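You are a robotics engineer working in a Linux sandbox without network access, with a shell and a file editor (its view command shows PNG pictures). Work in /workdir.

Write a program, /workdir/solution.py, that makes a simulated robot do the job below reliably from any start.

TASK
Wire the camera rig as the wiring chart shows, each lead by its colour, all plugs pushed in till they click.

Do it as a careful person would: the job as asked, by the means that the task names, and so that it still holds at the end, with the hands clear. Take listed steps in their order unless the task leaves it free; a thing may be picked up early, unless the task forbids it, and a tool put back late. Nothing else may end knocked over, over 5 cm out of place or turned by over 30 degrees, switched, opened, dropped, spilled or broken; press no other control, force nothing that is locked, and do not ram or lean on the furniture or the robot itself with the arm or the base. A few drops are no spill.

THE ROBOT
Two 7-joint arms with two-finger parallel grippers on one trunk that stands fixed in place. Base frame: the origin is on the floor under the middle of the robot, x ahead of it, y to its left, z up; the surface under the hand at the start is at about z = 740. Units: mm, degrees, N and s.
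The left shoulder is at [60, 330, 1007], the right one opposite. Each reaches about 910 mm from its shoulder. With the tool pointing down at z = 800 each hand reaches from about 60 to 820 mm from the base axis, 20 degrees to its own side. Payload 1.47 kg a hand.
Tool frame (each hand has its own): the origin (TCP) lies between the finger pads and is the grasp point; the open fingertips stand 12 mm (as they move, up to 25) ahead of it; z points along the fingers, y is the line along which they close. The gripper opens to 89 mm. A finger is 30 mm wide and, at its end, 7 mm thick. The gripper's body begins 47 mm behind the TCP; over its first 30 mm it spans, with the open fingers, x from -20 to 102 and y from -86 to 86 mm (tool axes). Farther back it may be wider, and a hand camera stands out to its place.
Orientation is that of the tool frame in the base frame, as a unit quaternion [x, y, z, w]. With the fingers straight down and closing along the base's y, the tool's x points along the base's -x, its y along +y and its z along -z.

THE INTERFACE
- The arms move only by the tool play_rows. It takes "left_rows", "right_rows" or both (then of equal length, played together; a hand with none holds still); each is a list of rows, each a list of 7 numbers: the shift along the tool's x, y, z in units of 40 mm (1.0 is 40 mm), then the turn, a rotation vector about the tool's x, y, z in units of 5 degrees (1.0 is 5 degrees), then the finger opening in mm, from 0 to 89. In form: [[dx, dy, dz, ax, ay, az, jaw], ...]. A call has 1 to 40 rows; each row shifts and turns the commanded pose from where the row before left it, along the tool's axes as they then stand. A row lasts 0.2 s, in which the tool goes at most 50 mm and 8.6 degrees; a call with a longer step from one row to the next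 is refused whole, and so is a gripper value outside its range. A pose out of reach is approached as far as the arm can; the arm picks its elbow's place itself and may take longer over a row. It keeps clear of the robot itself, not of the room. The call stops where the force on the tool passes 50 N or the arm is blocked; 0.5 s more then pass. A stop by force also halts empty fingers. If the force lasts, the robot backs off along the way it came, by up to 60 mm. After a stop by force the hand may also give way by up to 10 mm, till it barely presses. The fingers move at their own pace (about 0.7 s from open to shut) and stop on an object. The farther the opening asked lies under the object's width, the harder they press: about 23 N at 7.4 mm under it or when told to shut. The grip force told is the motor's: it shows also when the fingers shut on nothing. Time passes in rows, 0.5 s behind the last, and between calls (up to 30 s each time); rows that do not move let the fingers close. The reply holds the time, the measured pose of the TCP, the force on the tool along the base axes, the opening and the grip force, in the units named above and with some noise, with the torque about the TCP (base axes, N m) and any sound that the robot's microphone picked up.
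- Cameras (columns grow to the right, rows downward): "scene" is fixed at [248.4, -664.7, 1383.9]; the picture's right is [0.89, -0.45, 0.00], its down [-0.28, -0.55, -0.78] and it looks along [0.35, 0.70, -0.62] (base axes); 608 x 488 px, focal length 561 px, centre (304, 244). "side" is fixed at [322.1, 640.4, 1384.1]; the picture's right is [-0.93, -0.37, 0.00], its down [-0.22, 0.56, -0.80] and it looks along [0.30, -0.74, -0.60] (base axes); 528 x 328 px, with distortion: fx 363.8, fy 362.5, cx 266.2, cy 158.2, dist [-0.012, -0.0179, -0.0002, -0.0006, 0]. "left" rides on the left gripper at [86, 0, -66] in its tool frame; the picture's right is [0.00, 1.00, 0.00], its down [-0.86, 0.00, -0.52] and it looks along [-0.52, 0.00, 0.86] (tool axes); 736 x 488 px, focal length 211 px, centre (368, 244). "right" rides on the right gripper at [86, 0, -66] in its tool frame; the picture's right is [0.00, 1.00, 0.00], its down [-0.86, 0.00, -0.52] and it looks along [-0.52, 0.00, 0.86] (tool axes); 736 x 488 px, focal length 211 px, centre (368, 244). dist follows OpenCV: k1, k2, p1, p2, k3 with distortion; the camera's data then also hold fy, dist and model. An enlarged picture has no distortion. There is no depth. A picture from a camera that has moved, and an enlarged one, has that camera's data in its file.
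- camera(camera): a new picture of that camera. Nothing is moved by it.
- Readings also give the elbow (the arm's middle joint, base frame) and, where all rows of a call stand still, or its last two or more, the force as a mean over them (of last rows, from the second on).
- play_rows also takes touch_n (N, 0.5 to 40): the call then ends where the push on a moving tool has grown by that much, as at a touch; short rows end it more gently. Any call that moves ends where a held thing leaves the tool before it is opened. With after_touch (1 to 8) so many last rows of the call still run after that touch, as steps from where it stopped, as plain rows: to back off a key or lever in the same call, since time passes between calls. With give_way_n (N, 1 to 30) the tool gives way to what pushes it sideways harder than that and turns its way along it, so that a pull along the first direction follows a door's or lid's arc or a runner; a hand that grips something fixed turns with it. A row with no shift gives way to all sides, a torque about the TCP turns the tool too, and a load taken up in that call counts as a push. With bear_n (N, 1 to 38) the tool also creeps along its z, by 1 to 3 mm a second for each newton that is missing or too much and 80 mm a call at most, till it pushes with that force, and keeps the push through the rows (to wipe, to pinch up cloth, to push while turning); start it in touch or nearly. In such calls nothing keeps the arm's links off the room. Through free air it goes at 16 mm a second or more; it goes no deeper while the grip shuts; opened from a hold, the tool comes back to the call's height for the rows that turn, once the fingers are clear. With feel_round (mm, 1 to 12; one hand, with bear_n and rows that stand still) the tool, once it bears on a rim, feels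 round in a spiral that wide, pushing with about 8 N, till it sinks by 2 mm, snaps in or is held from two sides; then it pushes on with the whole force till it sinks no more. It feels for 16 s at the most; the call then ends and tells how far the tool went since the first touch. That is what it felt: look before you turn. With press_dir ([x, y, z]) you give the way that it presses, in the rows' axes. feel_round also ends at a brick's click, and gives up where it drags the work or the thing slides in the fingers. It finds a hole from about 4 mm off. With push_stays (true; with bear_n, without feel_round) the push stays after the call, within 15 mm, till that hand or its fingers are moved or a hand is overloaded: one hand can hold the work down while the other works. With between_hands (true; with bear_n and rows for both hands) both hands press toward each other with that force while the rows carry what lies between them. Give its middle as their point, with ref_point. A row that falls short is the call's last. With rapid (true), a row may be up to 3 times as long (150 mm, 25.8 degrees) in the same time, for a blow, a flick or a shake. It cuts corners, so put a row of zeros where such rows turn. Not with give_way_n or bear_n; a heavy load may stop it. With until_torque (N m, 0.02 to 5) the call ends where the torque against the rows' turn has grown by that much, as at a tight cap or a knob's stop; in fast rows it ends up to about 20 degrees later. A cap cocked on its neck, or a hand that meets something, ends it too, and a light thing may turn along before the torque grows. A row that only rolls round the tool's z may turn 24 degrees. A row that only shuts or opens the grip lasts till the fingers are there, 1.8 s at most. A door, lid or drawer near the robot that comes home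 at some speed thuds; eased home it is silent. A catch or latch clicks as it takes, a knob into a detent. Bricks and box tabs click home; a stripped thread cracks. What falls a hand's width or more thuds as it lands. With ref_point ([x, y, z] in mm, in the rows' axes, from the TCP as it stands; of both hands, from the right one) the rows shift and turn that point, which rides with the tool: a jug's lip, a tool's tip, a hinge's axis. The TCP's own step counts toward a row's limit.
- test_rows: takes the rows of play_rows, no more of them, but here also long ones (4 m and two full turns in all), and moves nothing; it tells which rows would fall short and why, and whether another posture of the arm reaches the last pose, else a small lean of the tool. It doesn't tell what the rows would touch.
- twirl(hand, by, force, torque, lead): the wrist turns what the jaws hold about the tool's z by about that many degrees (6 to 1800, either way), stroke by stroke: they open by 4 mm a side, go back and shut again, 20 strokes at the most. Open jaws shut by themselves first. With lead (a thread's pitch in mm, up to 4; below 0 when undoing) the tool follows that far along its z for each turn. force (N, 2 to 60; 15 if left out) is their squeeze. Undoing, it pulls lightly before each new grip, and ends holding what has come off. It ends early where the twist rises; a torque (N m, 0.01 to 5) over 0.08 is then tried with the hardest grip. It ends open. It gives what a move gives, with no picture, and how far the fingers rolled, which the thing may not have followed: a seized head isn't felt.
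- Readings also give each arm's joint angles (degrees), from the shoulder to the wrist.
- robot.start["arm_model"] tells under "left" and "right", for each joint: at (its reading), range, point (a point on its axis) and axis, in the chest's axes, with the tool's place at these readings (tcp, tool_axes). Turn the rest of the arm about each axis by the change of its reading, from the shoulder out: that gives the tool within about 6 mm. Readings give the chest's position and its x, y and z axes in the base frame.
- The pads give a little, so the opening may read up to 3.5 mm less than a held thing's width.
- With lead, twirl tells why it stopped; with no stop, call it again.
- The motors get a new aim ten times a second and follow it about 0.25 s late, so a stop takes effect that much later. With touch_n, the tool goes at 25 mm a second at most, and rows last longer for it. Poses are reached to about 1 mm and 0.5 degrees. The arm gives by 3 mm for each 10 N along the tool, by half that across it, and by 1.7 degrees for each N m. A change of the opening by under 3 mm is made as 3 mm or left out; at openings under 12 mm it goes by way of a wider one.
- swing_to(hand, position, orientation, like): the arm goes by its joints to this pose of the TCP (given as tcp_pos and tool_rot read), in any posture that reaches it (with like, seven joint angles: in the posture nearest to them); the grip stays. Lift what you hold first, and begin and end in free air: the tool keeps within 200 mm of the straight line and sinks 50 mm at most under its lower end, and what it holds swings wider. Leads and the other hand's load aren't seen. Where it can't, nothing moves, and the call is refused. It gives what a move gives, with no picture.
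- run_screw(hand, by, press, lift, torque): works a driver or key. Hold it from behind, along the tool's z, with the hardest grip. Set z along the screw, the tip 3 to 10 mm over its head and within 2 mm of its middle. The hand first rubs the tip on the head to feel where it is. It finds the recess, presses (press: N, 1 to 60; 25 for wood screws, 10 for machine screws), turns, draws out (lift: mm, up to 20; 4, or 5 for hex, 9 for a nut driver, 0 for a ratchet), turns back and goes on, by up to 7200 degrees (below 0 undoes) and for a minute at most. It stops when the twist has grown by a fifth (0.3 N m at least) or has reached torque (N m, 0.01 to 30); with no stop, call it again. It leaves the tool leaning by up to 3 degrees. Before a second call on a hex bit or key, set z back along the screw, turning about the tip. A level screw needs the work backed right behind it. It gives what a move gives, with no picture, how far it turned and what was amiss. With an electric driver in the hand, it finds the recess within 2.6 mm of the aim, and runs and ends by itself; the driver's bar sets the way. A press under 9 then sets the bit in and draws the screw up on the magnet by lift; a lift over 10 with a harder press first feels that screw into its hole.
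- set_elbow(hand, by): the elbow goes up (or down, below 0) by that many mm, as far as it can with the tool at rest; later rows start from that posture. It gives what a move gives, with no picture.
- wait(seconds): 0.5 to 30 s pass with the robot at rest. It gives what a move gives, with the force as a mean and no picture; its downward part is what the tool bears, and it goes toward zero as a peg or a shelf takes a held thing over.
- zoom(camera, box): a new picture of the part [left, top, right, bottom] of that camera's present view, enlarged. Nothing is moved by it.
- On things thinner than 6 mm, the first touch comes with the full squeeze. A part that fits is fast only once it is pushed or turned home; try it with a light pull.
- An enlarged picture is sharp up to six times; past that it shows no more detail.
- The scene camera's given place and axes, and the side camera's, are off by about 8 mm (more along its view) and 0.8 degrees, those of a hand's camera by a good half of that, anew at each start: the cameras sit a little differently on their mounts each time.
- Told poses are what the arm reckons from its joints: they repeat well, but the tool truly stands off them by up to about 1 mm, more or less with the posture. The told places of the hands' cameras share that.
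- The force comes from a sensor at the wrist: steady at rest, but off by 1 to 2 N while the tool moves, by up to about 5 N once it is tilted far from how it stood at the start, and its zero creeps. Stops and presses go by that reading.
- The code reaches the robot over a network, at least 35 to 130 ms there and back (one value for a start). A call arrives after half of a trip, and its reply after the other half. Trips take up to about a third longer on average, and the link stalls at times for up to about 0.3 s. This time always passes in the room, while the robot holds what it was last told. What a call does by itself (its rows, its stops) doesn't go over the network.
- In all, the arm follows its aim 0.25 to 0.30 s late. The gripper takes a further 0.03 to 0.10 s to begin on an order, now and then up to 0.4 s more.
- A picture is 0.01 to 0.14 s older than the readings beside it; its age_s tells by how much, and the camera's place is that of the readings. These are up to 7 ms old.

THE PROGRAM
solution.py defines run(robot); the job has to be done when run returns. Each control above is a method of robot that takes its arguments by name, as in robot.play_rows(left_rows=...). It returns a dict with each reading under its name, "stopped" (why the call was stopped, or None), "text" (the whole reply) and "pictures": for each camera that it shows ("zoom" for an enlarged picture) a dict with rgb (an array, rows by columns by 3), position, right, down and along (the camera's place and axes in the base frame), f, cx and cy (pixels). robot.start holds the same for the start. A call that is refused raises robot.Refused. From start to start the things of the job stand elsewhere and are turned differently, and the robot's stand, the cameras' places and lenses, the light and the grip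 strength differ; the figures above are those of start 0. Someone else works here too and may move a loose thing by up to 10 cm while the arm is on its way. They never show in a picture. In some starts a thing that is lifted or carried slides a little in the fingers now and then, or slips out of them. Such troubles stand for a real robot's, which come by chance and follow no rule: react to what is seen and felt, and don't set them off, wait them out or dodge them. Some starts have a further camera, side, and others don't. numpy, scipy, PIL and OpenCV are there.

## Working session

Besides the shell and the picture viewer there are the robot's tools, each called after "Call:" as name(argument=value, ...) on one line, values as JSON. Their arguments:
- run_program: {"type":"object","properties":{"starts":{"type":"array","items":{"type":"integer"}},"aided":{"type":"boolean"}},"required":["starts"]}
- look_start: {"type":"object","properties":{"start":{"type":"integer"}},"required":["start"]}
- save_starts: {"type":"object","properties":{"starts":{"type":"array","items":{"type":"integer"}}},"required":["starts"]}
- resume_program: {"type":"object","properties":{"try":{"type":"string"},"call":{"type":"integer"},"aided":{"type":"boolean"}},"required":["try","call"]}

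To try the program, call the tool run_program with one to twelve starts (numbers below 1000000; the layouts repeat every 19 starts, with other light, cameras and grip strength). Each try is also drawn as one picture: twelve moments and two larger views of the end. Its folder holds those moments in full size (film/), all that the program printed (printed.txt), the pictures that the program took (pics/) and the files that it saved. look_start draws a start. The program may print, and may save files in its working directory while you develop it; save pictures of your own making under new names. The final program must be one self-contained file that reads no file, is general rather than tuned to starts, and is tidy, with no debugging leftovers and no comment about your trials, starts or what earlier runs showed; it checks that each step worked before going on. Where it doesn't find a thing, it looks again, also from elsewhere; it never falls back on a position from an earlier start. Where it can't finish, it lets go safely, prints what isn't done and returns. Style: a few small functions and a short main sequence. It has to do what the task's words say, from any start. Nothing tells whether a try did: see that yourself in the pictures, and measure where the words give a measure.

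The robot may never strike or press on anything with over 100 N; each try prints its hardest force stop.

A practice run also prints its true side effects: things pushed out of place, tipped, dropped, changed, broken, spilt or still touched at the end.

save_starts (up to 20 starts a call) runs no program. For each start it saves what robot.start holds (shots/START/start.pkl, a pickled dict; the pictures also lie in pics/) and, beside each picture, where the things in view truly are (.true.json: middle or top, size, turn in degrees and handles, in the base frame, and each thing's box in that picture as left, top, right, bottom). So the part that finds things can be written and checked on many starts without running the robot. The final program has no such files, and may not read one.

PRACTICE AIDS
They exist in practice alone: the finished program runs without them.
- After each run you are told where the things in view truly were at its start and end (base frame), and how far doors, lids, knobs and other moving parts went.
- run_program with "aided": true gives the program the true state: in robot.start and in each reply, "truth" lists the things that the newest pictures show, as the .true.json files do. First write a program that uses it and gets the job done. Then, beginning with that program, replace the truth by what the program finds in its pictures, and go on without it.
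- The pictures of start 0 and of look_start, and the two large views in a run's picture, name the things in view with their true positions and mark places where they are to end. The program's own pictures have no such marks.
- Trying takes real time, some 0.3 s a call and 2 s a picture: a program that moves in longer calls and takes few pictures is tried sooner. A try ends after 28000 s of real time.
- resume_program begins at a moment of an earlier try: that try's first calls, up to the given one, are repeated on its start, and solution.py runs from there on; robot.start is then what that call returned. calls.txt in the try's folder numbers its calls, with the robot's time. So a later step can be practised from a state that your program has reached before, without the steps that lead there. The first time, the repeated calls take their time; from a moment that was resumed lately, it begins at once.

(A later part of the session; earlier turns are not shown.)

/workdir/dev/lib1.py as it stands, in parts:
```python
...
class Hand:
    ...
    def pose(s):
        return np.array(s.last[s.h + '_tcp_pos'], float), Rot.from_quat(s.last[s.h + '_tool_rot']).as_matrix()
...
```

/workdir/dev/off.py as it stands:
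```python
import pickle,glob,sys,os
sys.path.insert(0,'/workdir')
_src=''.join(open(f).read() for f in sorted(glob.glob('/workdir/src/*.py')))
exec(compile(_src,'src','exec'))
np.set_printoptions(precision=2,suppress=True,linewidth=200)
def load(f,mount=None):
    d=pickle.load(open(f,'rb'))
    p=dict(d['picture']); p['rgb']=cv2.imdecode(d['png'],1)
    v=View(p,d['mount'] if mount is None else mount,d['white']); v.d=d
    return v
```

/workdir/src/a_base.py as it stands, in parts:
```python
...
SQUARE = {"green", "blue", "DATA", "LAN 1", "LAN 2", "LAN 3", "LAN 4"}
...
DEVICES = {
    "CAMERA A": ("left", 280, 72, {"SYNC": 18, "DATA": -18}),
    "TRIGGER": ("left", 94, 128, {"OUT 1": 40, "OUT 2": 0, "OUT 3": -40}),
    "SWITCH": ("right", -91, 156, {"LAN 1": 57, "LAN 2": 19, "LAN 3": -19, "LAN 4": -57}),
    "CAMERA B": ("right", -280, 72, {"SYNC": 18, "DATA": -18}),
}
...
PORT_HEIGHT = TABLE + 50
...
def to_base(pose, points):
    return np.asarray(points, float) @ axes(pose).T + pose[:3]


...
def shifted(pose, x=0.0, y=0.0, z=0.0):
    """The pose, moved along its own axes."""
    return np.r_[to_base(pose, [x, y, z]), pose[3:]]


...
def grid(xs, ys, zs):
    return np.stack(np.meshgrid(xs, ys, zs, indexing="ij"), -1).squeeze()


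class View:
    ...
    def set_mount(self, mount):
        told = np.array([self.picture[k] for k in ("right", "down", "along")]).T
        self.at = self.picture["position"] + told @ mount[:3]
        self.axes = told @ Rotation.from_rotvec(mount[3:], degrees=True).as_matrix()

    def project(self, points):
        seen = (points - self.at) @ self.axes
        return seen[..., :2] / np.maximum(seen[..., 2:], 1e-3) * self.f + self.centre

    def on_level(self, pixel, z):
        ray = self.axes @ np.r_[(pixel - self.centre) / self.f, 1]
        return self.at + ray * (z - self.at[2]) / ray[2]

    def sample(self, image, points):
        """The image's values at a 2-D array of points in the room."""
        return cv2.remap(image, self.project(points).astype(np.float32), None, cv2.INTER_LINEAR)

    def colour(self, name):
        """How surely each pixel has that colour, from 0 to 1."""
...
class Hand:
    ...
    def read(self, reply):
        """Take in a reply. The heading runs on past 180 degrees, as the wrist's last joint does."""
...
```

View /workdir/v/m.png

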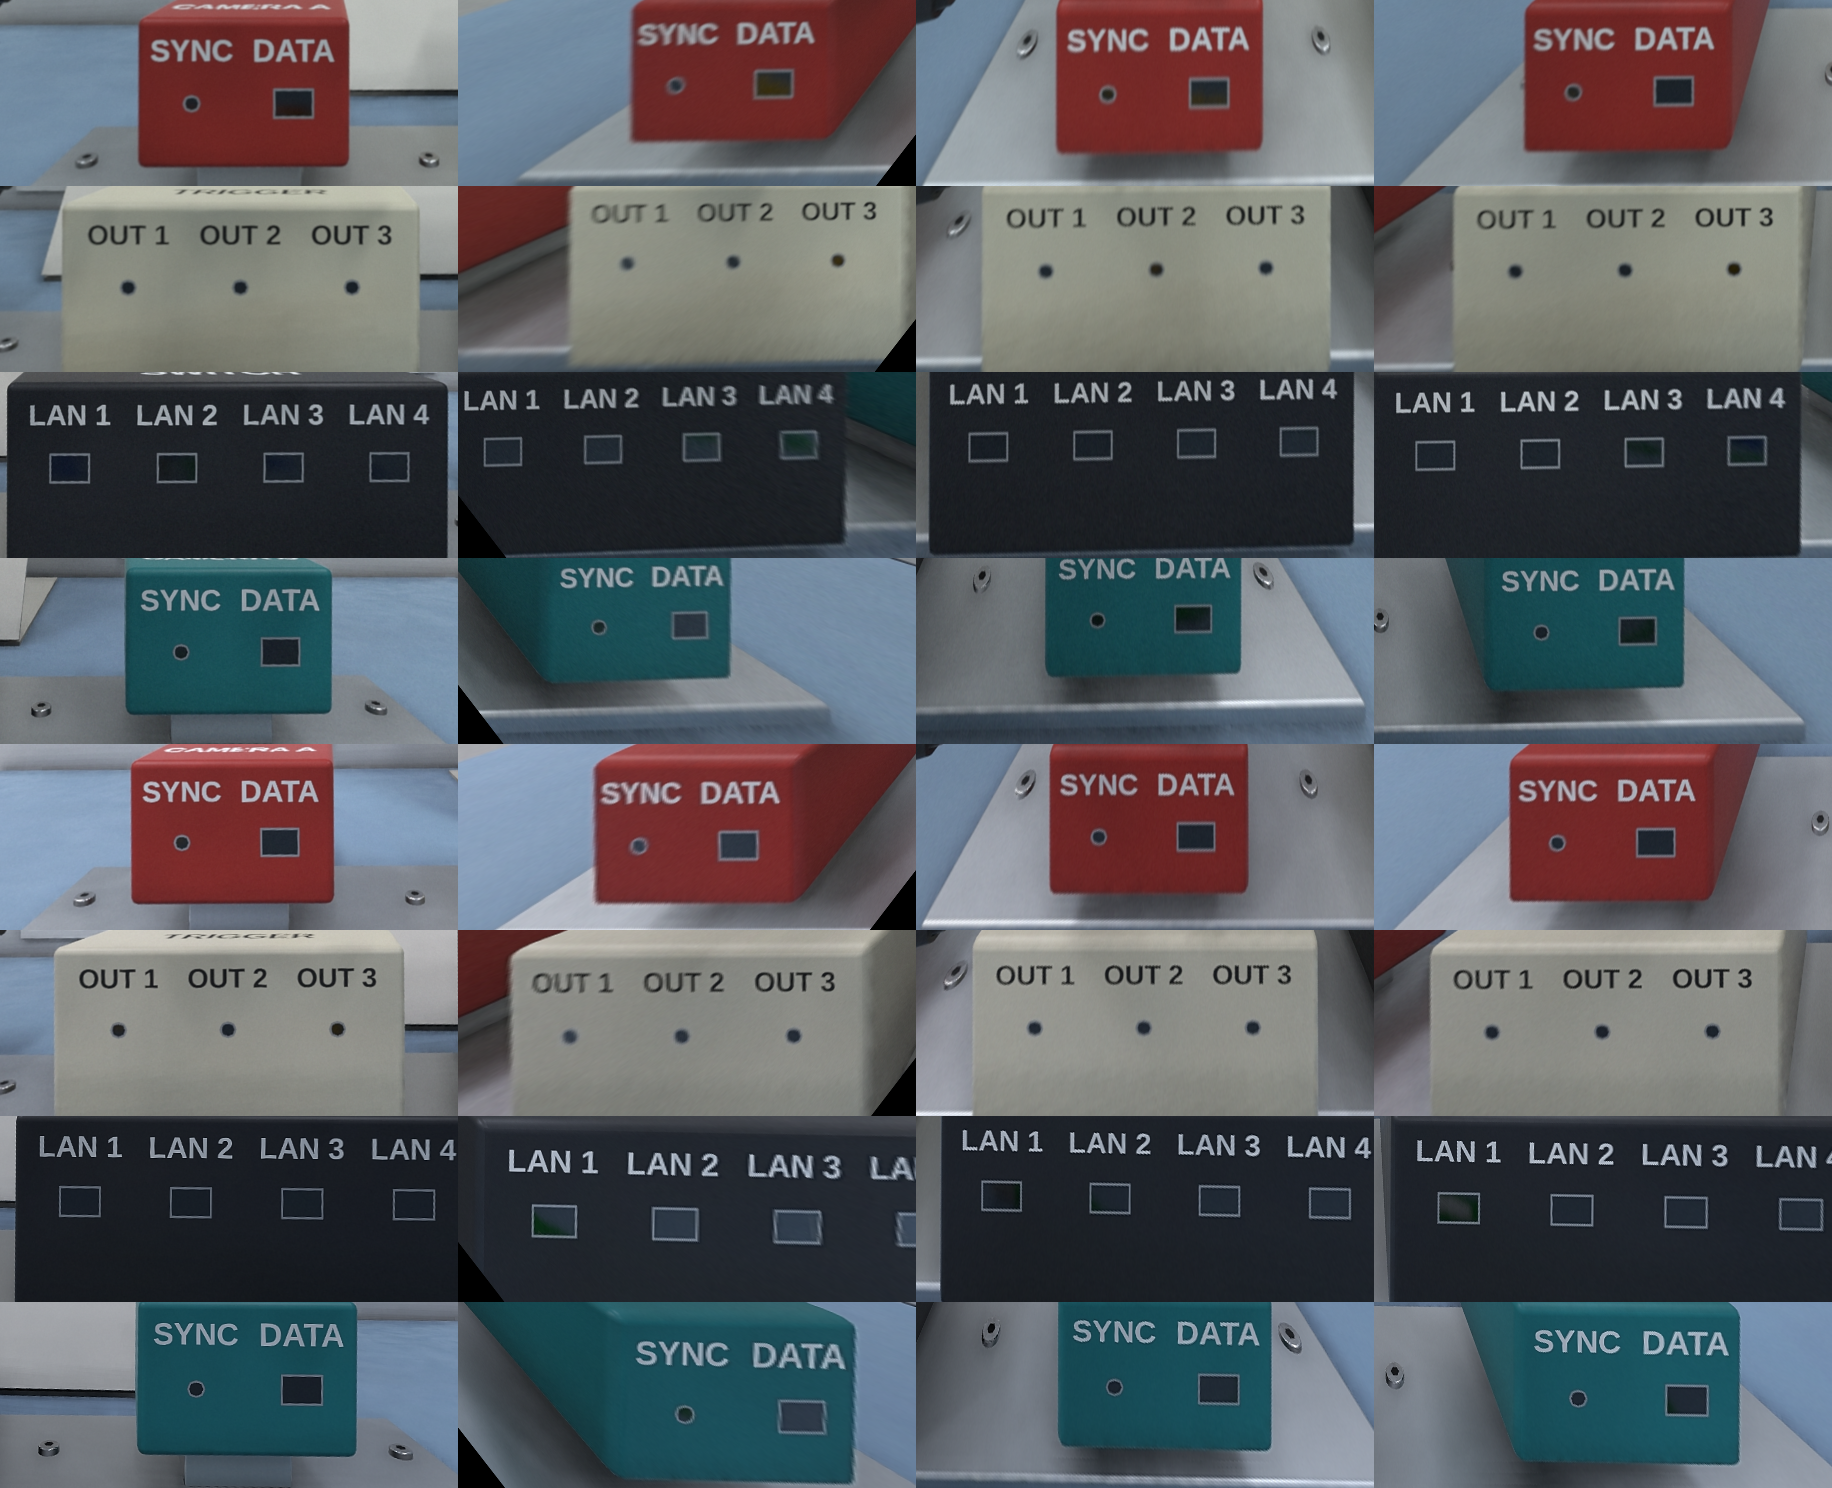

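```bash
cd /workdir; cat > src/b_rig.py <<'E'


# ---------------------------------------------------------------- finding the ports

def sight_rig(view):
    """The rig's rough pose, from its red and its teal camera. None if they don't show."""
    blobs = []
    for name in ("red", "teal"):
        _, _, stats, middles = cv2.connectedComponentsWithStats((view.colour(name) > 0.5).astype(np.uint8))
        blobs.append([(area, view.on_level(middle, PORT_HEIGHT + 3))
                      for area, middle in zip(stats[1:, 4], middles[1:]) if area > 100])
    span = DEVICES["CAMERA A"][1] - DEVICES["CAMERA B"][1]
    pairs = [(a * b, red, teal) for (a, red), (b, teal) in itertools.product(*blobs)
             if abs(np.linalg.norm(red - teal) - span) < 45 and (red - teal)[1] > 0.7 * span]
    if not pairs:
        return None
    _, red, teal = max(pairs, key=lambda pair: pair[0])
    x, y, _ = red - teal
    return shifted(np.r_[(red + teal)[:2] / 2, PORT_HEIGHT, np.degrees(np.arctan2(-x, y)), 0, 0], -28)


def port_pattern(square, face, white, pixel):
    """How a port looks from the front: a dark hole in a light rim."""
    z, y = np.abs(np.mgrid[-8:8.01:pixel, -10:10.01:pixel])
    outside = np.maximum(y - 6.25, z - 4.35) if square else np.hypot(y, z) - 2.2
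    hole, rim = (np.clip((edge - outside) / 0.6 + 0.5, 0, 1)[..., None] for edge in (0, 0.75))
    return (face * (1 - rim) + 0.7 * white * (rim - hole) + 0.22 * white * hole).astype(np.float32)


def sight_ports(view, name, pose, reach, pixel=0.25):
    """The pixels at which a device's ports show, sought within `reach` mm of its assumed pose."""
    ports, maps = DEVICES[name][3], []
    ys, zs = np.arange(reach + 10, -reach - 10.01, -pixel), np.arange(reach + 8, -reach - 8.01, -pixel)
    for label, along in ports.items():
        patch = view.sample(view.rgb, to_base(pose, grid([0], along + ys, zs).transpose(1, 0, 2)))
        face = np.median(patch[len(zs) // 3:-len(zs) // 3], (0, 1))
        pattern = port_pattern(label in SQUARE, face, view.white, pixel)
        maps.append(cv2.matchTemplate(patch, pattern, cv2.TM_CCOEFF_NORMED))
    together = sum(cv2.dilate(scores, np.ones((9, 9))) for scores in maps)
    near = cv2.dilate((together == together.max()).astype(np.uint8), np.ones((11, 11)))
    found = {}
    for (label, along), scores in zip(ports.items(), maps):
        scores = scores * near
        if scores.max() > 0.55:
            weight = np.maximum(scores - 0.85 * scores.max(), 0)
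            row, column = (np.indices(scores.shape) * weight).sum((1, 2)) / weight.sum()
            found[label] = view.project(to_base(pose, [0, along + reach - column * pixel, reach - row * pixel]))
    return found


def adjust(hand, rig, names, sightings):
    """Fit the devices' poses and the camera's place on its mount to all sightings of ports."""
    rough = np.array([shifted(rig, 0, DEVICES[name][1]) for name in names])

    def poses(x):
        return {name: pose + np.r_[offset, x[6], 0, 0] for name, pose, offset in zip(names, rough, x[7:].reshape(-1, 3))}

    def misses(x):
        devices, offsets = poses(x), x[7:].reshape(-1, 3)
        terms = [x[:3] / 5, x[3:6] / 0.5, x[6:7] / 2, offsets[:, :2].ravel() / 15, offsets[:, 2] / 1.5]
        for view, name, found in sightings:
            view.set_mount(x[:6])
            terms += [view.project(to_base(devices[name], [0, DEVICES[name][3][label], 0])) - pixel
                      for label, pixel in found.items()]
        return np.concatenate(terms)

    fit = least_squares(misses, np.zeros(7 + 3 * len(names)), loss="soft_l1", f_scale=1.5)
    hand.mount = fit.x[:6]
    hand.dbg = fit
    return poses(fit.x)
E
cat > dev/t_ba.py <<'E'
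exec(open('/workdir/dev/off.py').read())
import time
class H: pass
for s in (3,7,12,15):
    rig=sight_rig(load(f'runs/007_start{s}/v001.pkl')); print('start',s,rig)
    for ks,names in (((2,6),['CAMERA A','TRIGGER']),((15,19),['SWITCH','CAMERA B'])):
        h=H(); h.mount=np.zeros(6); S=[]; t=time.time()
        dev=adjust(h,rig,names,S)
        for k,name in zip(ks,names):
            for j in (0,2,3,1):
                v=load(f'runs/007_start{s}/v{k+j:03d}.pkl',h.mount)
                S.append((v,name,sight_ports(v,name,dev[name],20)))
                dev=adjust(h,rig,names,S)
        S=[(v,n,sight_ports(v,n,dev[n],4)) for v,n,_ in S]
        dev=adjust(h,rig,names,S)
        r=h.dbg.fun[13:]; J=h.dbg.jac
        print([len(f) for _,_,f in S],'mount',h.mount,'rms',r.std().round(2),np.abs(r).max().round(2),'t',round(time.time()-t,1))
        for n in names: print('  ',n,dev[n])
        print('   sd',np.sqrt(np.diag(np.linalg.inv(J.T@J)))*r.std())
E
python dev/t_ba.py
```

```text
start 3 [693.95  45.49 790.    -0.73   0.     0.  ]
[2, 2, 2, 2, 3, 3, 3, 3] mount [ 2.79  1.74  1.76 -0.03  0.04 -0.08] rms 0.24 0.47 t 0.6
   CAMERA A [698.46 324.37 789.39  -0.07   0.     0.  ]
   TRIGGER [698.54 139.61 789.26  -0.07   0.     0.  ]
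   sd [0.31 0.26 0.16 0.08 0.09 0.08 0.11 0.07 0.07 0.12 0.06 0.07 0.12]
[4, 4, 4, 4, 2, 2, 2, 2] mount [ 1.39  1.96  4.78  0.29 -0.02 -0.04] rms 0.35 0.66 t 0.8
   SWITCH [698.56 -46.24 789.83  -0.06   0.     0.  ]
   CAMERA B [ 698.6  -236.17  789.72   -0.06    0.      0.  ]
   sd [0.37 0.31 0.17 0.09 0.12 0.09 0.13 0.08 0.09 0.16 0.1  0.1  0.17]
start 7 [701.1  -49.49 790.    -0.42   0.     0.  ]
[2, 2, 2, 2, 3, 3, 3, 3] mount [ 4.17  0.25 -8.06  0.2   0.04 -0.09] rms 0.28 0.53 t 0.6
   CAMERA A [698.68 227.59 788.72   0.03   0.     0.  ]
   TRIGGER [699.23  42.67 788.67   0.03   0.     0.  ]
   sd [0.36 0.32 0.19 0.09 0.11 0.09 0.12 0.08 0.09 0.14 0.07 0.08 0.14]
[4, 4, 4, 3, 2, 2, 2, 2] mount [-1.1  -0.53  5.71 -0.34 -0.27 -0.36] rms 0.31 0.76 t 0.6
   SWITCH [ 699.53 -144.82  790.43    0.04    0.      0.  ]
   CAMERA B [ 699.57 -334.77  790.38    0.04    0.      0.  ]
   sd [0.34 0.3  0.15 0.1  0.11 0.09 0.12 0.08 0.08 0.13 0.09 0.09 0.14]
start 12 [704.    -7.5  790.     0.54   0.     0.  ]
[2, 2, 2, 2, 3, 3, 3, 3] mount [ 0.57 -1.16  2.83  0.33 -0.06 -0.16] rms 0.42 1.49 t 0.6
   CAMERA A [700.84 273.94 790.77  -0.29   0.     0.  ]
   TRIGGER [700.69  88.89 790.67  -0.29   0.     0.  ]
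   sd [0.52 0.45 0.29 0.14 0.16 0.13 0.18 0.12 0.13 0.21 0.11 0.12 0.2 ]
[3, 0, 0, 0, 2, 2, 2, 1] mount [ 4.18  2.65 -0.44 -0.09  0.17  0.12] rms 0.22 0.53 t 0.4
   SWITCH [700.83 -94.22 789.54   0.27   0.     0.  ]
   CAMERA B [ 699.61 -283.89  790.33    0.27    0.      0.  ]
   sd [0.33 0.33 0.28 0.1  0.1  0.08 0.15 0.29 0.14 0.18 0.09 0.11 0.14]
start 15 [701.7   48.5  790.     0.34   0.     0.  ]
[2, 2, 2, 2, 3, 3, 3, 3] mount [-2.62 -0.96 -7.24 -0.19 -0.01  0.23] rms 0.27 0.69 t 0.5
   CAMERA A [700.1  325.43 789.89   0.14   0.     0.  ]
   TRIGGER [700.26 140.39 789.67   0.14   0.     0.  ]
   sd [0.35 0.31 0.19 0.09 0.1  0.09 0.12 0.08 0.08 0.14 0.07 0.08 0.13]
[4, 4, 4, 2, 2, 2, 2, 2] mount [ 3.99 -6.44  4.22 -0.14  0.21 -0.46] rms 0.68 1.76 t 0.6
   SWITCH [698.64 -43.76 789.2    0.15   0.     0.  ]
   CAMERA B [ 699.   -233.33  789.21    0.15    0.      0.  ]
   sd [0.78 0.71 0.43 0.22 0.24 0.19 0.26 0.2  0.21 0.32 0.2  0.22 0.34]
```

```bash
cd /workdir; sed -i 's/"TRIGGER": ("left", 94,/"TRIGGER": ("left", 95,/; s/"SWITCH": ("right", -91,/"SWITCH": ("right", -90,/' src/a_base.py
cat > dev/t_ba2.py <<'E'
exec(open('/workdir/dev/off.py').read())
rows=[]
for s,pose,m in ((12,[700.83,-94.22,789.54,.27,0,0],[ 4.18,2.65,-0.44,-0.09,0.17,0.12]),(15,[698.64,-43.76,789.2,.15,0,0],[3.99,-6.44,4.22,-0.14,0.21,-0.46])):
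    pose=np.array(pose)
    for j in range(4):
        v=load(f'runs/007_start{s}/v{15+j:03d}.pkl',np.array(m)); r=[]; sc=[]; print(v.picture.keys(), v.picture.get('age_s'))
        for label,along in DEVICES['SWITCH'][3].items():
            reach=4;pixel=.25
            ys, zs = np.arange(reach + 10, -reach - 10.01, -pixel), np.arange(reach + 8, -reach - 8.01, -pixel)
            patch = v.sample(v.rgb, to_base(pose, grid([0], along + ys, zs).transpose(1, 0, 2)))
            face = np.median(patch[len(zs) // 3:-len(zs) // 3], (0, 1))
            pat=port_pattern(True, face, v.white, pixel)
            sc.append(cv2.matchTemplate(patch, pat, cv2.TM_CCOEFF_NORMED).max()); r.append(patch)
        r.append(cv2.copyMakeBorder(pat,16,16,16,16,0))
        print(s,j,np.array(sc)); rows.append(np.hstack(r))
cv2.imwrite('v/m.png',cv2.resize(np.clip(np.vstack(rows)[:,:,::-1]*1.5,0,255).astype(np.uint8),None,fx=1.5,fy=1.5))
E
python dev/t_ba2.py
```

```text
dict_keys(['position', 'right', 'down', 'along', 'f', 'cx', 'cy', 'age_s', 'rgb']) 0.022
12 0 [0.73 0.77 0.79 0.77]
dict_keys(['position', 'right', 'down', 'along', 'f', 'cx', 'cy', 'age_s', 'rgb']) 0.031
12 1 [ 0.61  0.38  0.1  -0.07]
dict_keys(['position', 'right', 'down', 'along', 'f', 'cx', 'cy', 'age_s', 'rgb']) 0.018
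12 2 [0.78 0.79 0.74 0.69]
dict_keys(['position', 'right', 'down', 'along', 'f', 'cx', 'cy', 'age_s', 'rgb']) 0.024
12 3 [0.75 0.77 0.76 0.7 ]
dict_keys(['position', 'right', 'down', 'along', 'f', 'cx', 'cy', 'age_s', 'rgb']) 0.027
15 0 [0.8  0.8  0.81 0.82]
dict_keys(['position', 'right', 'down', 'along', 'f', 'cx', 'cy', 'age_s', 'rgb']) 0.034
15 1 [ 0.79  0.6   0.34 -0.14]
dict_keys(['position', 'right', 'down', 'along', 'f', 'cx', 'cy', 'age_s', 'rgb']) 0.04
15 2 [0.78 0.79 0.79 0.78]
dict_keys(['position', 'right', 'down', 'along', 'f', 'cx', 'cy', 'age_s', 'rgb']) 0.032
15 3 [0.75 0.8  0.83 0.79]
```

View /workdir/v/m.png

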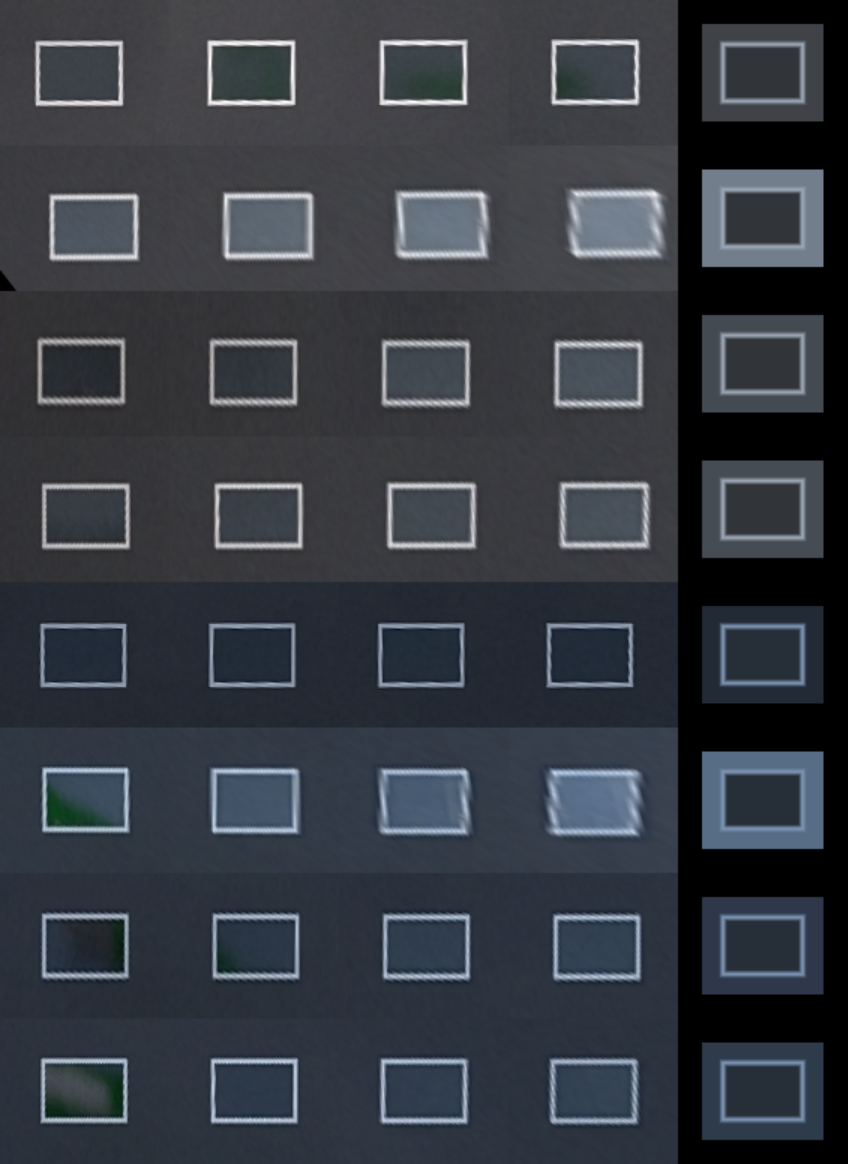

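```bash
cd /workdir; python - <<'E'
s=open('src/b_rig.py').read()
old=s[s.index('def sight_ports'):s.index('def adjust')]
new='''def sight_ports(view, name, pose, reach, pixel=0.25):
    """The pixels at which a device's ports show, sought within `reach` mm of its assumed pose."""
    ports, maps = DEVICES[name][3], []
    ys, zs = np.arange(reach + 10, -reach - 10.01, -pixel), np.arange(reach + 8, -reach - 8.01, -pixel)
    detail = lambda image: image - cv2.GaussianBlur(image, (0, 0), 1.5 / pixel)
    for label, along in ports.items():
        patch = view.sample(view.rgb, to_base(pose, grid([0], along + ys, zs).transpose(1, 0, 2)))
        pattern = port_pattern(label in SQUARE, np.median(patch[np.abs(zs) < 12], (0, 1)), view.white, pixel)
        maps.append(cv2.matchTemplate(detail(patch), detail(pattern), cv2.TM_CCOEFF_NORMED))
    slack = np.ones((21, 21))
    together = sum(cv2.dilate(np.maximum(scores, 0) ** 2, slack) for scores in maps)
    near = cv2.dilate((together == together.max()).astype(np.uint8), slack)
    found = {}
    for (label, along), scores in zip(ports.items(), maps):
        scores = scores * near
        if scores.max() > 0.55:
            weight = np.maximum(scores - 0.85 * scores.max(), 0)
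            row, column = (np.indices(scores.shape) * weight).sum((1, 2)) / weight.sum()
            found[label] = view.project(to_base(pose, [0, along + reach - column * pixel, reach - row * pixel]))
            if DBG: print('     ', label, round(scores.max(), 2), np.array([reach - column * pixel, reach - row * pixel]))
    return found


'''
s=s.replace(old,new).replace("outside = np.maximum(y - 6.25, z - 4.35)","outside = np.maximum(y - 6.5, z - 4.5)")
open('src/b_rig.py','w').write(s)
E
echo "DBG=0" >> dev/off.py; python dev/t_ba.py; sed 's/^class H/DBG=1\nclass H/; s/(3,7,12,15)/(12,)/' dev/t_ba.py > /tmp/t.py; python /tmp/t.py | sed -n '43,100p'
```

```text
start 3 [693.95  45.49 790.    -0.73   0.     0.  ]
[2, 2, 2, 2, 3, 3, 3, 3] mount [ 2.81  1.76  1.8  -0.02  0.03 -0.08] rms 0.25 0.49 t 0.6
   CAMERA A [698.44 324.38 789.37  -0.07   0.     0.  ]
   TRIGGER [698.54 139.63 789.25  -0.07   0.     0.  ]
   sd [0.32 0.27 0.16 0.08 0.1  0.08 0.11 0.07 0.08 0.12 0.07 0.07 0.12]
[4, 4, 4, 4, 2, 2, 2, 2] mount [ 1.36  1.94  4.73  0.27 -0.02 -0.02] rms 0.35 0.67 t 0.8
   SWITCH [698.55 -46.23 789.87  -0.07   0.     0.  ]
   CAMERA B [ 698.59 -236.16  789.76   -0.07    0.      0.  ]
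   sd [0.37 0.31 0.17 0.09 0.12 0.09 0.13 0.08 0.09 0.16 0.1  0.1  0.17]
start 7 [701.1  -49.49 790.    -0.42   0.     0.  ]
[2, 2, 2, 2, 3, 3, 3, 3] mount [ 4.21  0.23 -8.03  0.2   0.03 -0.1 ] rms 0.28 0.53 t 0.7
   CAMERA A [698.67 227.61 788.69   0.02   0.     0.  ]
   TRIGGER [699.22  42.68 788.64   0.02   0.     0.  ]
   sd [0.36 0.32 0.19 0.09 0.11 0.09 0.12 0.08 0.08 0.14 0.07 0.08 0.14]
[4, 4, 4, 4, 2, 2, 2, 2] mount [-0.83 -1.01  5.85 -0.53 -0.33 -0.36] rms 0.32 0.8 t 0.8
   SWITCH [ 699.61 -144.8   790.47    0.09    0.      0.  ]
   CAMERA B [ 699.61 -334.7   790.51    0.09    0.      0.  ]
   sd [0.35 0.29 0.16 0.09 0.11 0.09 0.12 0.08 0.08 0.14 0.09 0.09 0.15]
start 12 [704.    -7.5  790.     0.54   0.     0.  ]
[2, 2, 2, 2, 3, 3, 3, 3] mount [ 0.55 -1.12  2.81  0.34 -0.06 -0.16] rms 0.41 1.47 t 0.6
   CAMERA A [700.84 273.94 790.79  -0.28   0.     0.  ]
   TRIGGER [700.7   88.88 790.68  -0.28   0.     0.  ]
   sd [0.51 0.44 0.28 0.13 0.16 0.13 0.18 0.12 0.12 0.2  0.11 0.11 0.2 ]
[4, 4, 4, 4, 2, 2, 2, 2] mount [ 3.78  2.82 -0.08  0.2   0.09  0.12] rms 0.41 0.95 t 0.8
   SWITCH [699.04 -94.43 789.5    0.19   0.     0.  ]
   CAMERA B [ 699.13 -284.37  789.55    0.19    0.      0.  ]
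   sd [0.43 0.37 0.2  0.11 0.13 0.11 0.15 0.1  0.1  0.17 0.11 0.11 0.18]
start 15 [701.7   48.5  790.     0.34   0.     0.  ]
[2, 2, 2, 2, 3, 3, 3, 3] mount [-2.64 -0.97 -7.22 -0.19 -0.    0.22] rms 0.28 0.75 t 0.5
   CAMERA A [700.09 325.42 789.9    0.14   0.     0.  ]
   TRIGGER [700.26 140.39 789.66   0.14   0.     0.  ]
   sd [0.37 0.32 0.2  0.09 0.11 0.09 0.13 0.08 0.09 0.14 0.08 0.08 0.14]
[4, 4, 4, 4, 2, 2, 2, 2] mount [ 4.04 -6.84  4.28 -0.29  0.22 -0.44] rms 0.66 1.89 t 0.8
   SWITCH [698.68 -43.7  789.22   0.16   0.     0.  ]
   CAMERA B [ 699.04 -233.26  789.25    0.16    0.      0.  ]
   sd [0.73 0.59 0.4  0.18 0.22 0.18 0.25 0.17 0.18 0.3  0.19 0.19 0.31]
   CAMERA A [700.84 273.94 790.79  -0.28   0.     0.  ]
   TRIGGER [700.7   88.88 790.68  -0.28   0.     0.  ]
   sd [0.51 0.44 0.28 0.13 0.16 0.13 0.18 0.12 0.12 0.2  0.11 0.11 0.2 ]
      LAN 1 0.69 [ 0.25 -5.8 ]
      LAN 2 0.72 [-1.23 -5.7 ]
      LAN 3 0.7 [-3.03 -5.65]
      LAN 4 0.64 [-4.72 -5.62]
      LAN 1 0.95 [-0.32  0.19]
      LAN 2 0.94 [-0.22 -0.15]
      LAN 3 0.94 [-0.35 -0.54]
      LAN 4 0.91 [-0.62 -0.88]
      LAN 1 0.88 [ 0.39 -2.37]
      LAN 2 0.89 [-0.37 -2.35]
      LAN 3 0.91 [-1.15 -2.33]
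      LAN 4 0.91 [-1.97 -2.27]
      LAN 1 0.95 [0.23 0.44]
      LAN 2 0.89 [0.37 0.62]
      LAN 3 0.84 [0.71 0.8 ]
      LAN 4 0.74 [1.09 0.94]
      SYNC 0.87 [ 2.23 -3.76]
      DATA 0.71 [ 0.46 -3.71]
      SYNC 0.95 [-0.05  0.01]
      DATA 0.92 [ 0.03 -0.09]
      SYNC 0.95 [ 0.21 -0.45]
      DATA 0.94 [ 0.2  -0.46]
      SYNC 0.8 [0.47 0.15]
      DATA 0.71 [0.72 0.27]
      LAN 1 0.92 [ 0.35 -0.12]
      LAN 2 0.94 [ 0.19 -0.08]
      LAN 3 0.94 [ 0.13 -0.06]
      LAN 4 0.94 [ 0.11 -0.01]
      LAN 1 0.93 [-0.13  0.3 ]
      LAN 2 0.92 [-0.12  0.15]
      LAN 3 0.93 [-0.1   0.09]
      LAN 4 0.93 [-0.1  -0.08]
      LAN 1 0.93 [ 0.07 -0.14]
      LAN 2 0.94 [-0.1  -0.15]
      LAN 3 0.95 [-0.16 -0.17]
      LAN 4 0.95 [-0.25 -0.21]
      LAN 1 0.94 [0.05 0.09]
      LAN 2 0.92 [-0.02  0.16]
      LAN 3 0.85 [0.08 0.24]
      LAN 4 0.74 [0.22 0.34]
      SYNC 0.93 [-0.05  0.17]
      DATA 0.94 [-0.1   0.22]
      SYNC 0.93 [-0.1   0.09]
      DATA 0.92 [-0.1  -0.05]
      SYNC 0.94 [ 0.04 -0.35]
      DATA 0.92 [-0.09 -0.36]
      SYNC 0.81 [0.16 0.03]
      DATA 0.7 [0.27 0.12]
[4, 4, 4, 4, 2, 2, 2, 2] mount [ 3.78  2.82 -0.08  0.2   0.09  0.12] rms 0.41 0.95 t 0.8
   SWITCH [699.04 -94.43 789.5    0.19   0.     0.  ]
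   CAMERA B [ 699.13 -284.37  789.55    0.19    0.      0.  ]
   sd [0.43 0.37 0.2  0.11 0.13 0.11 0.15 0.1  0.1  0.17 0.11 0.11 0.18]
```

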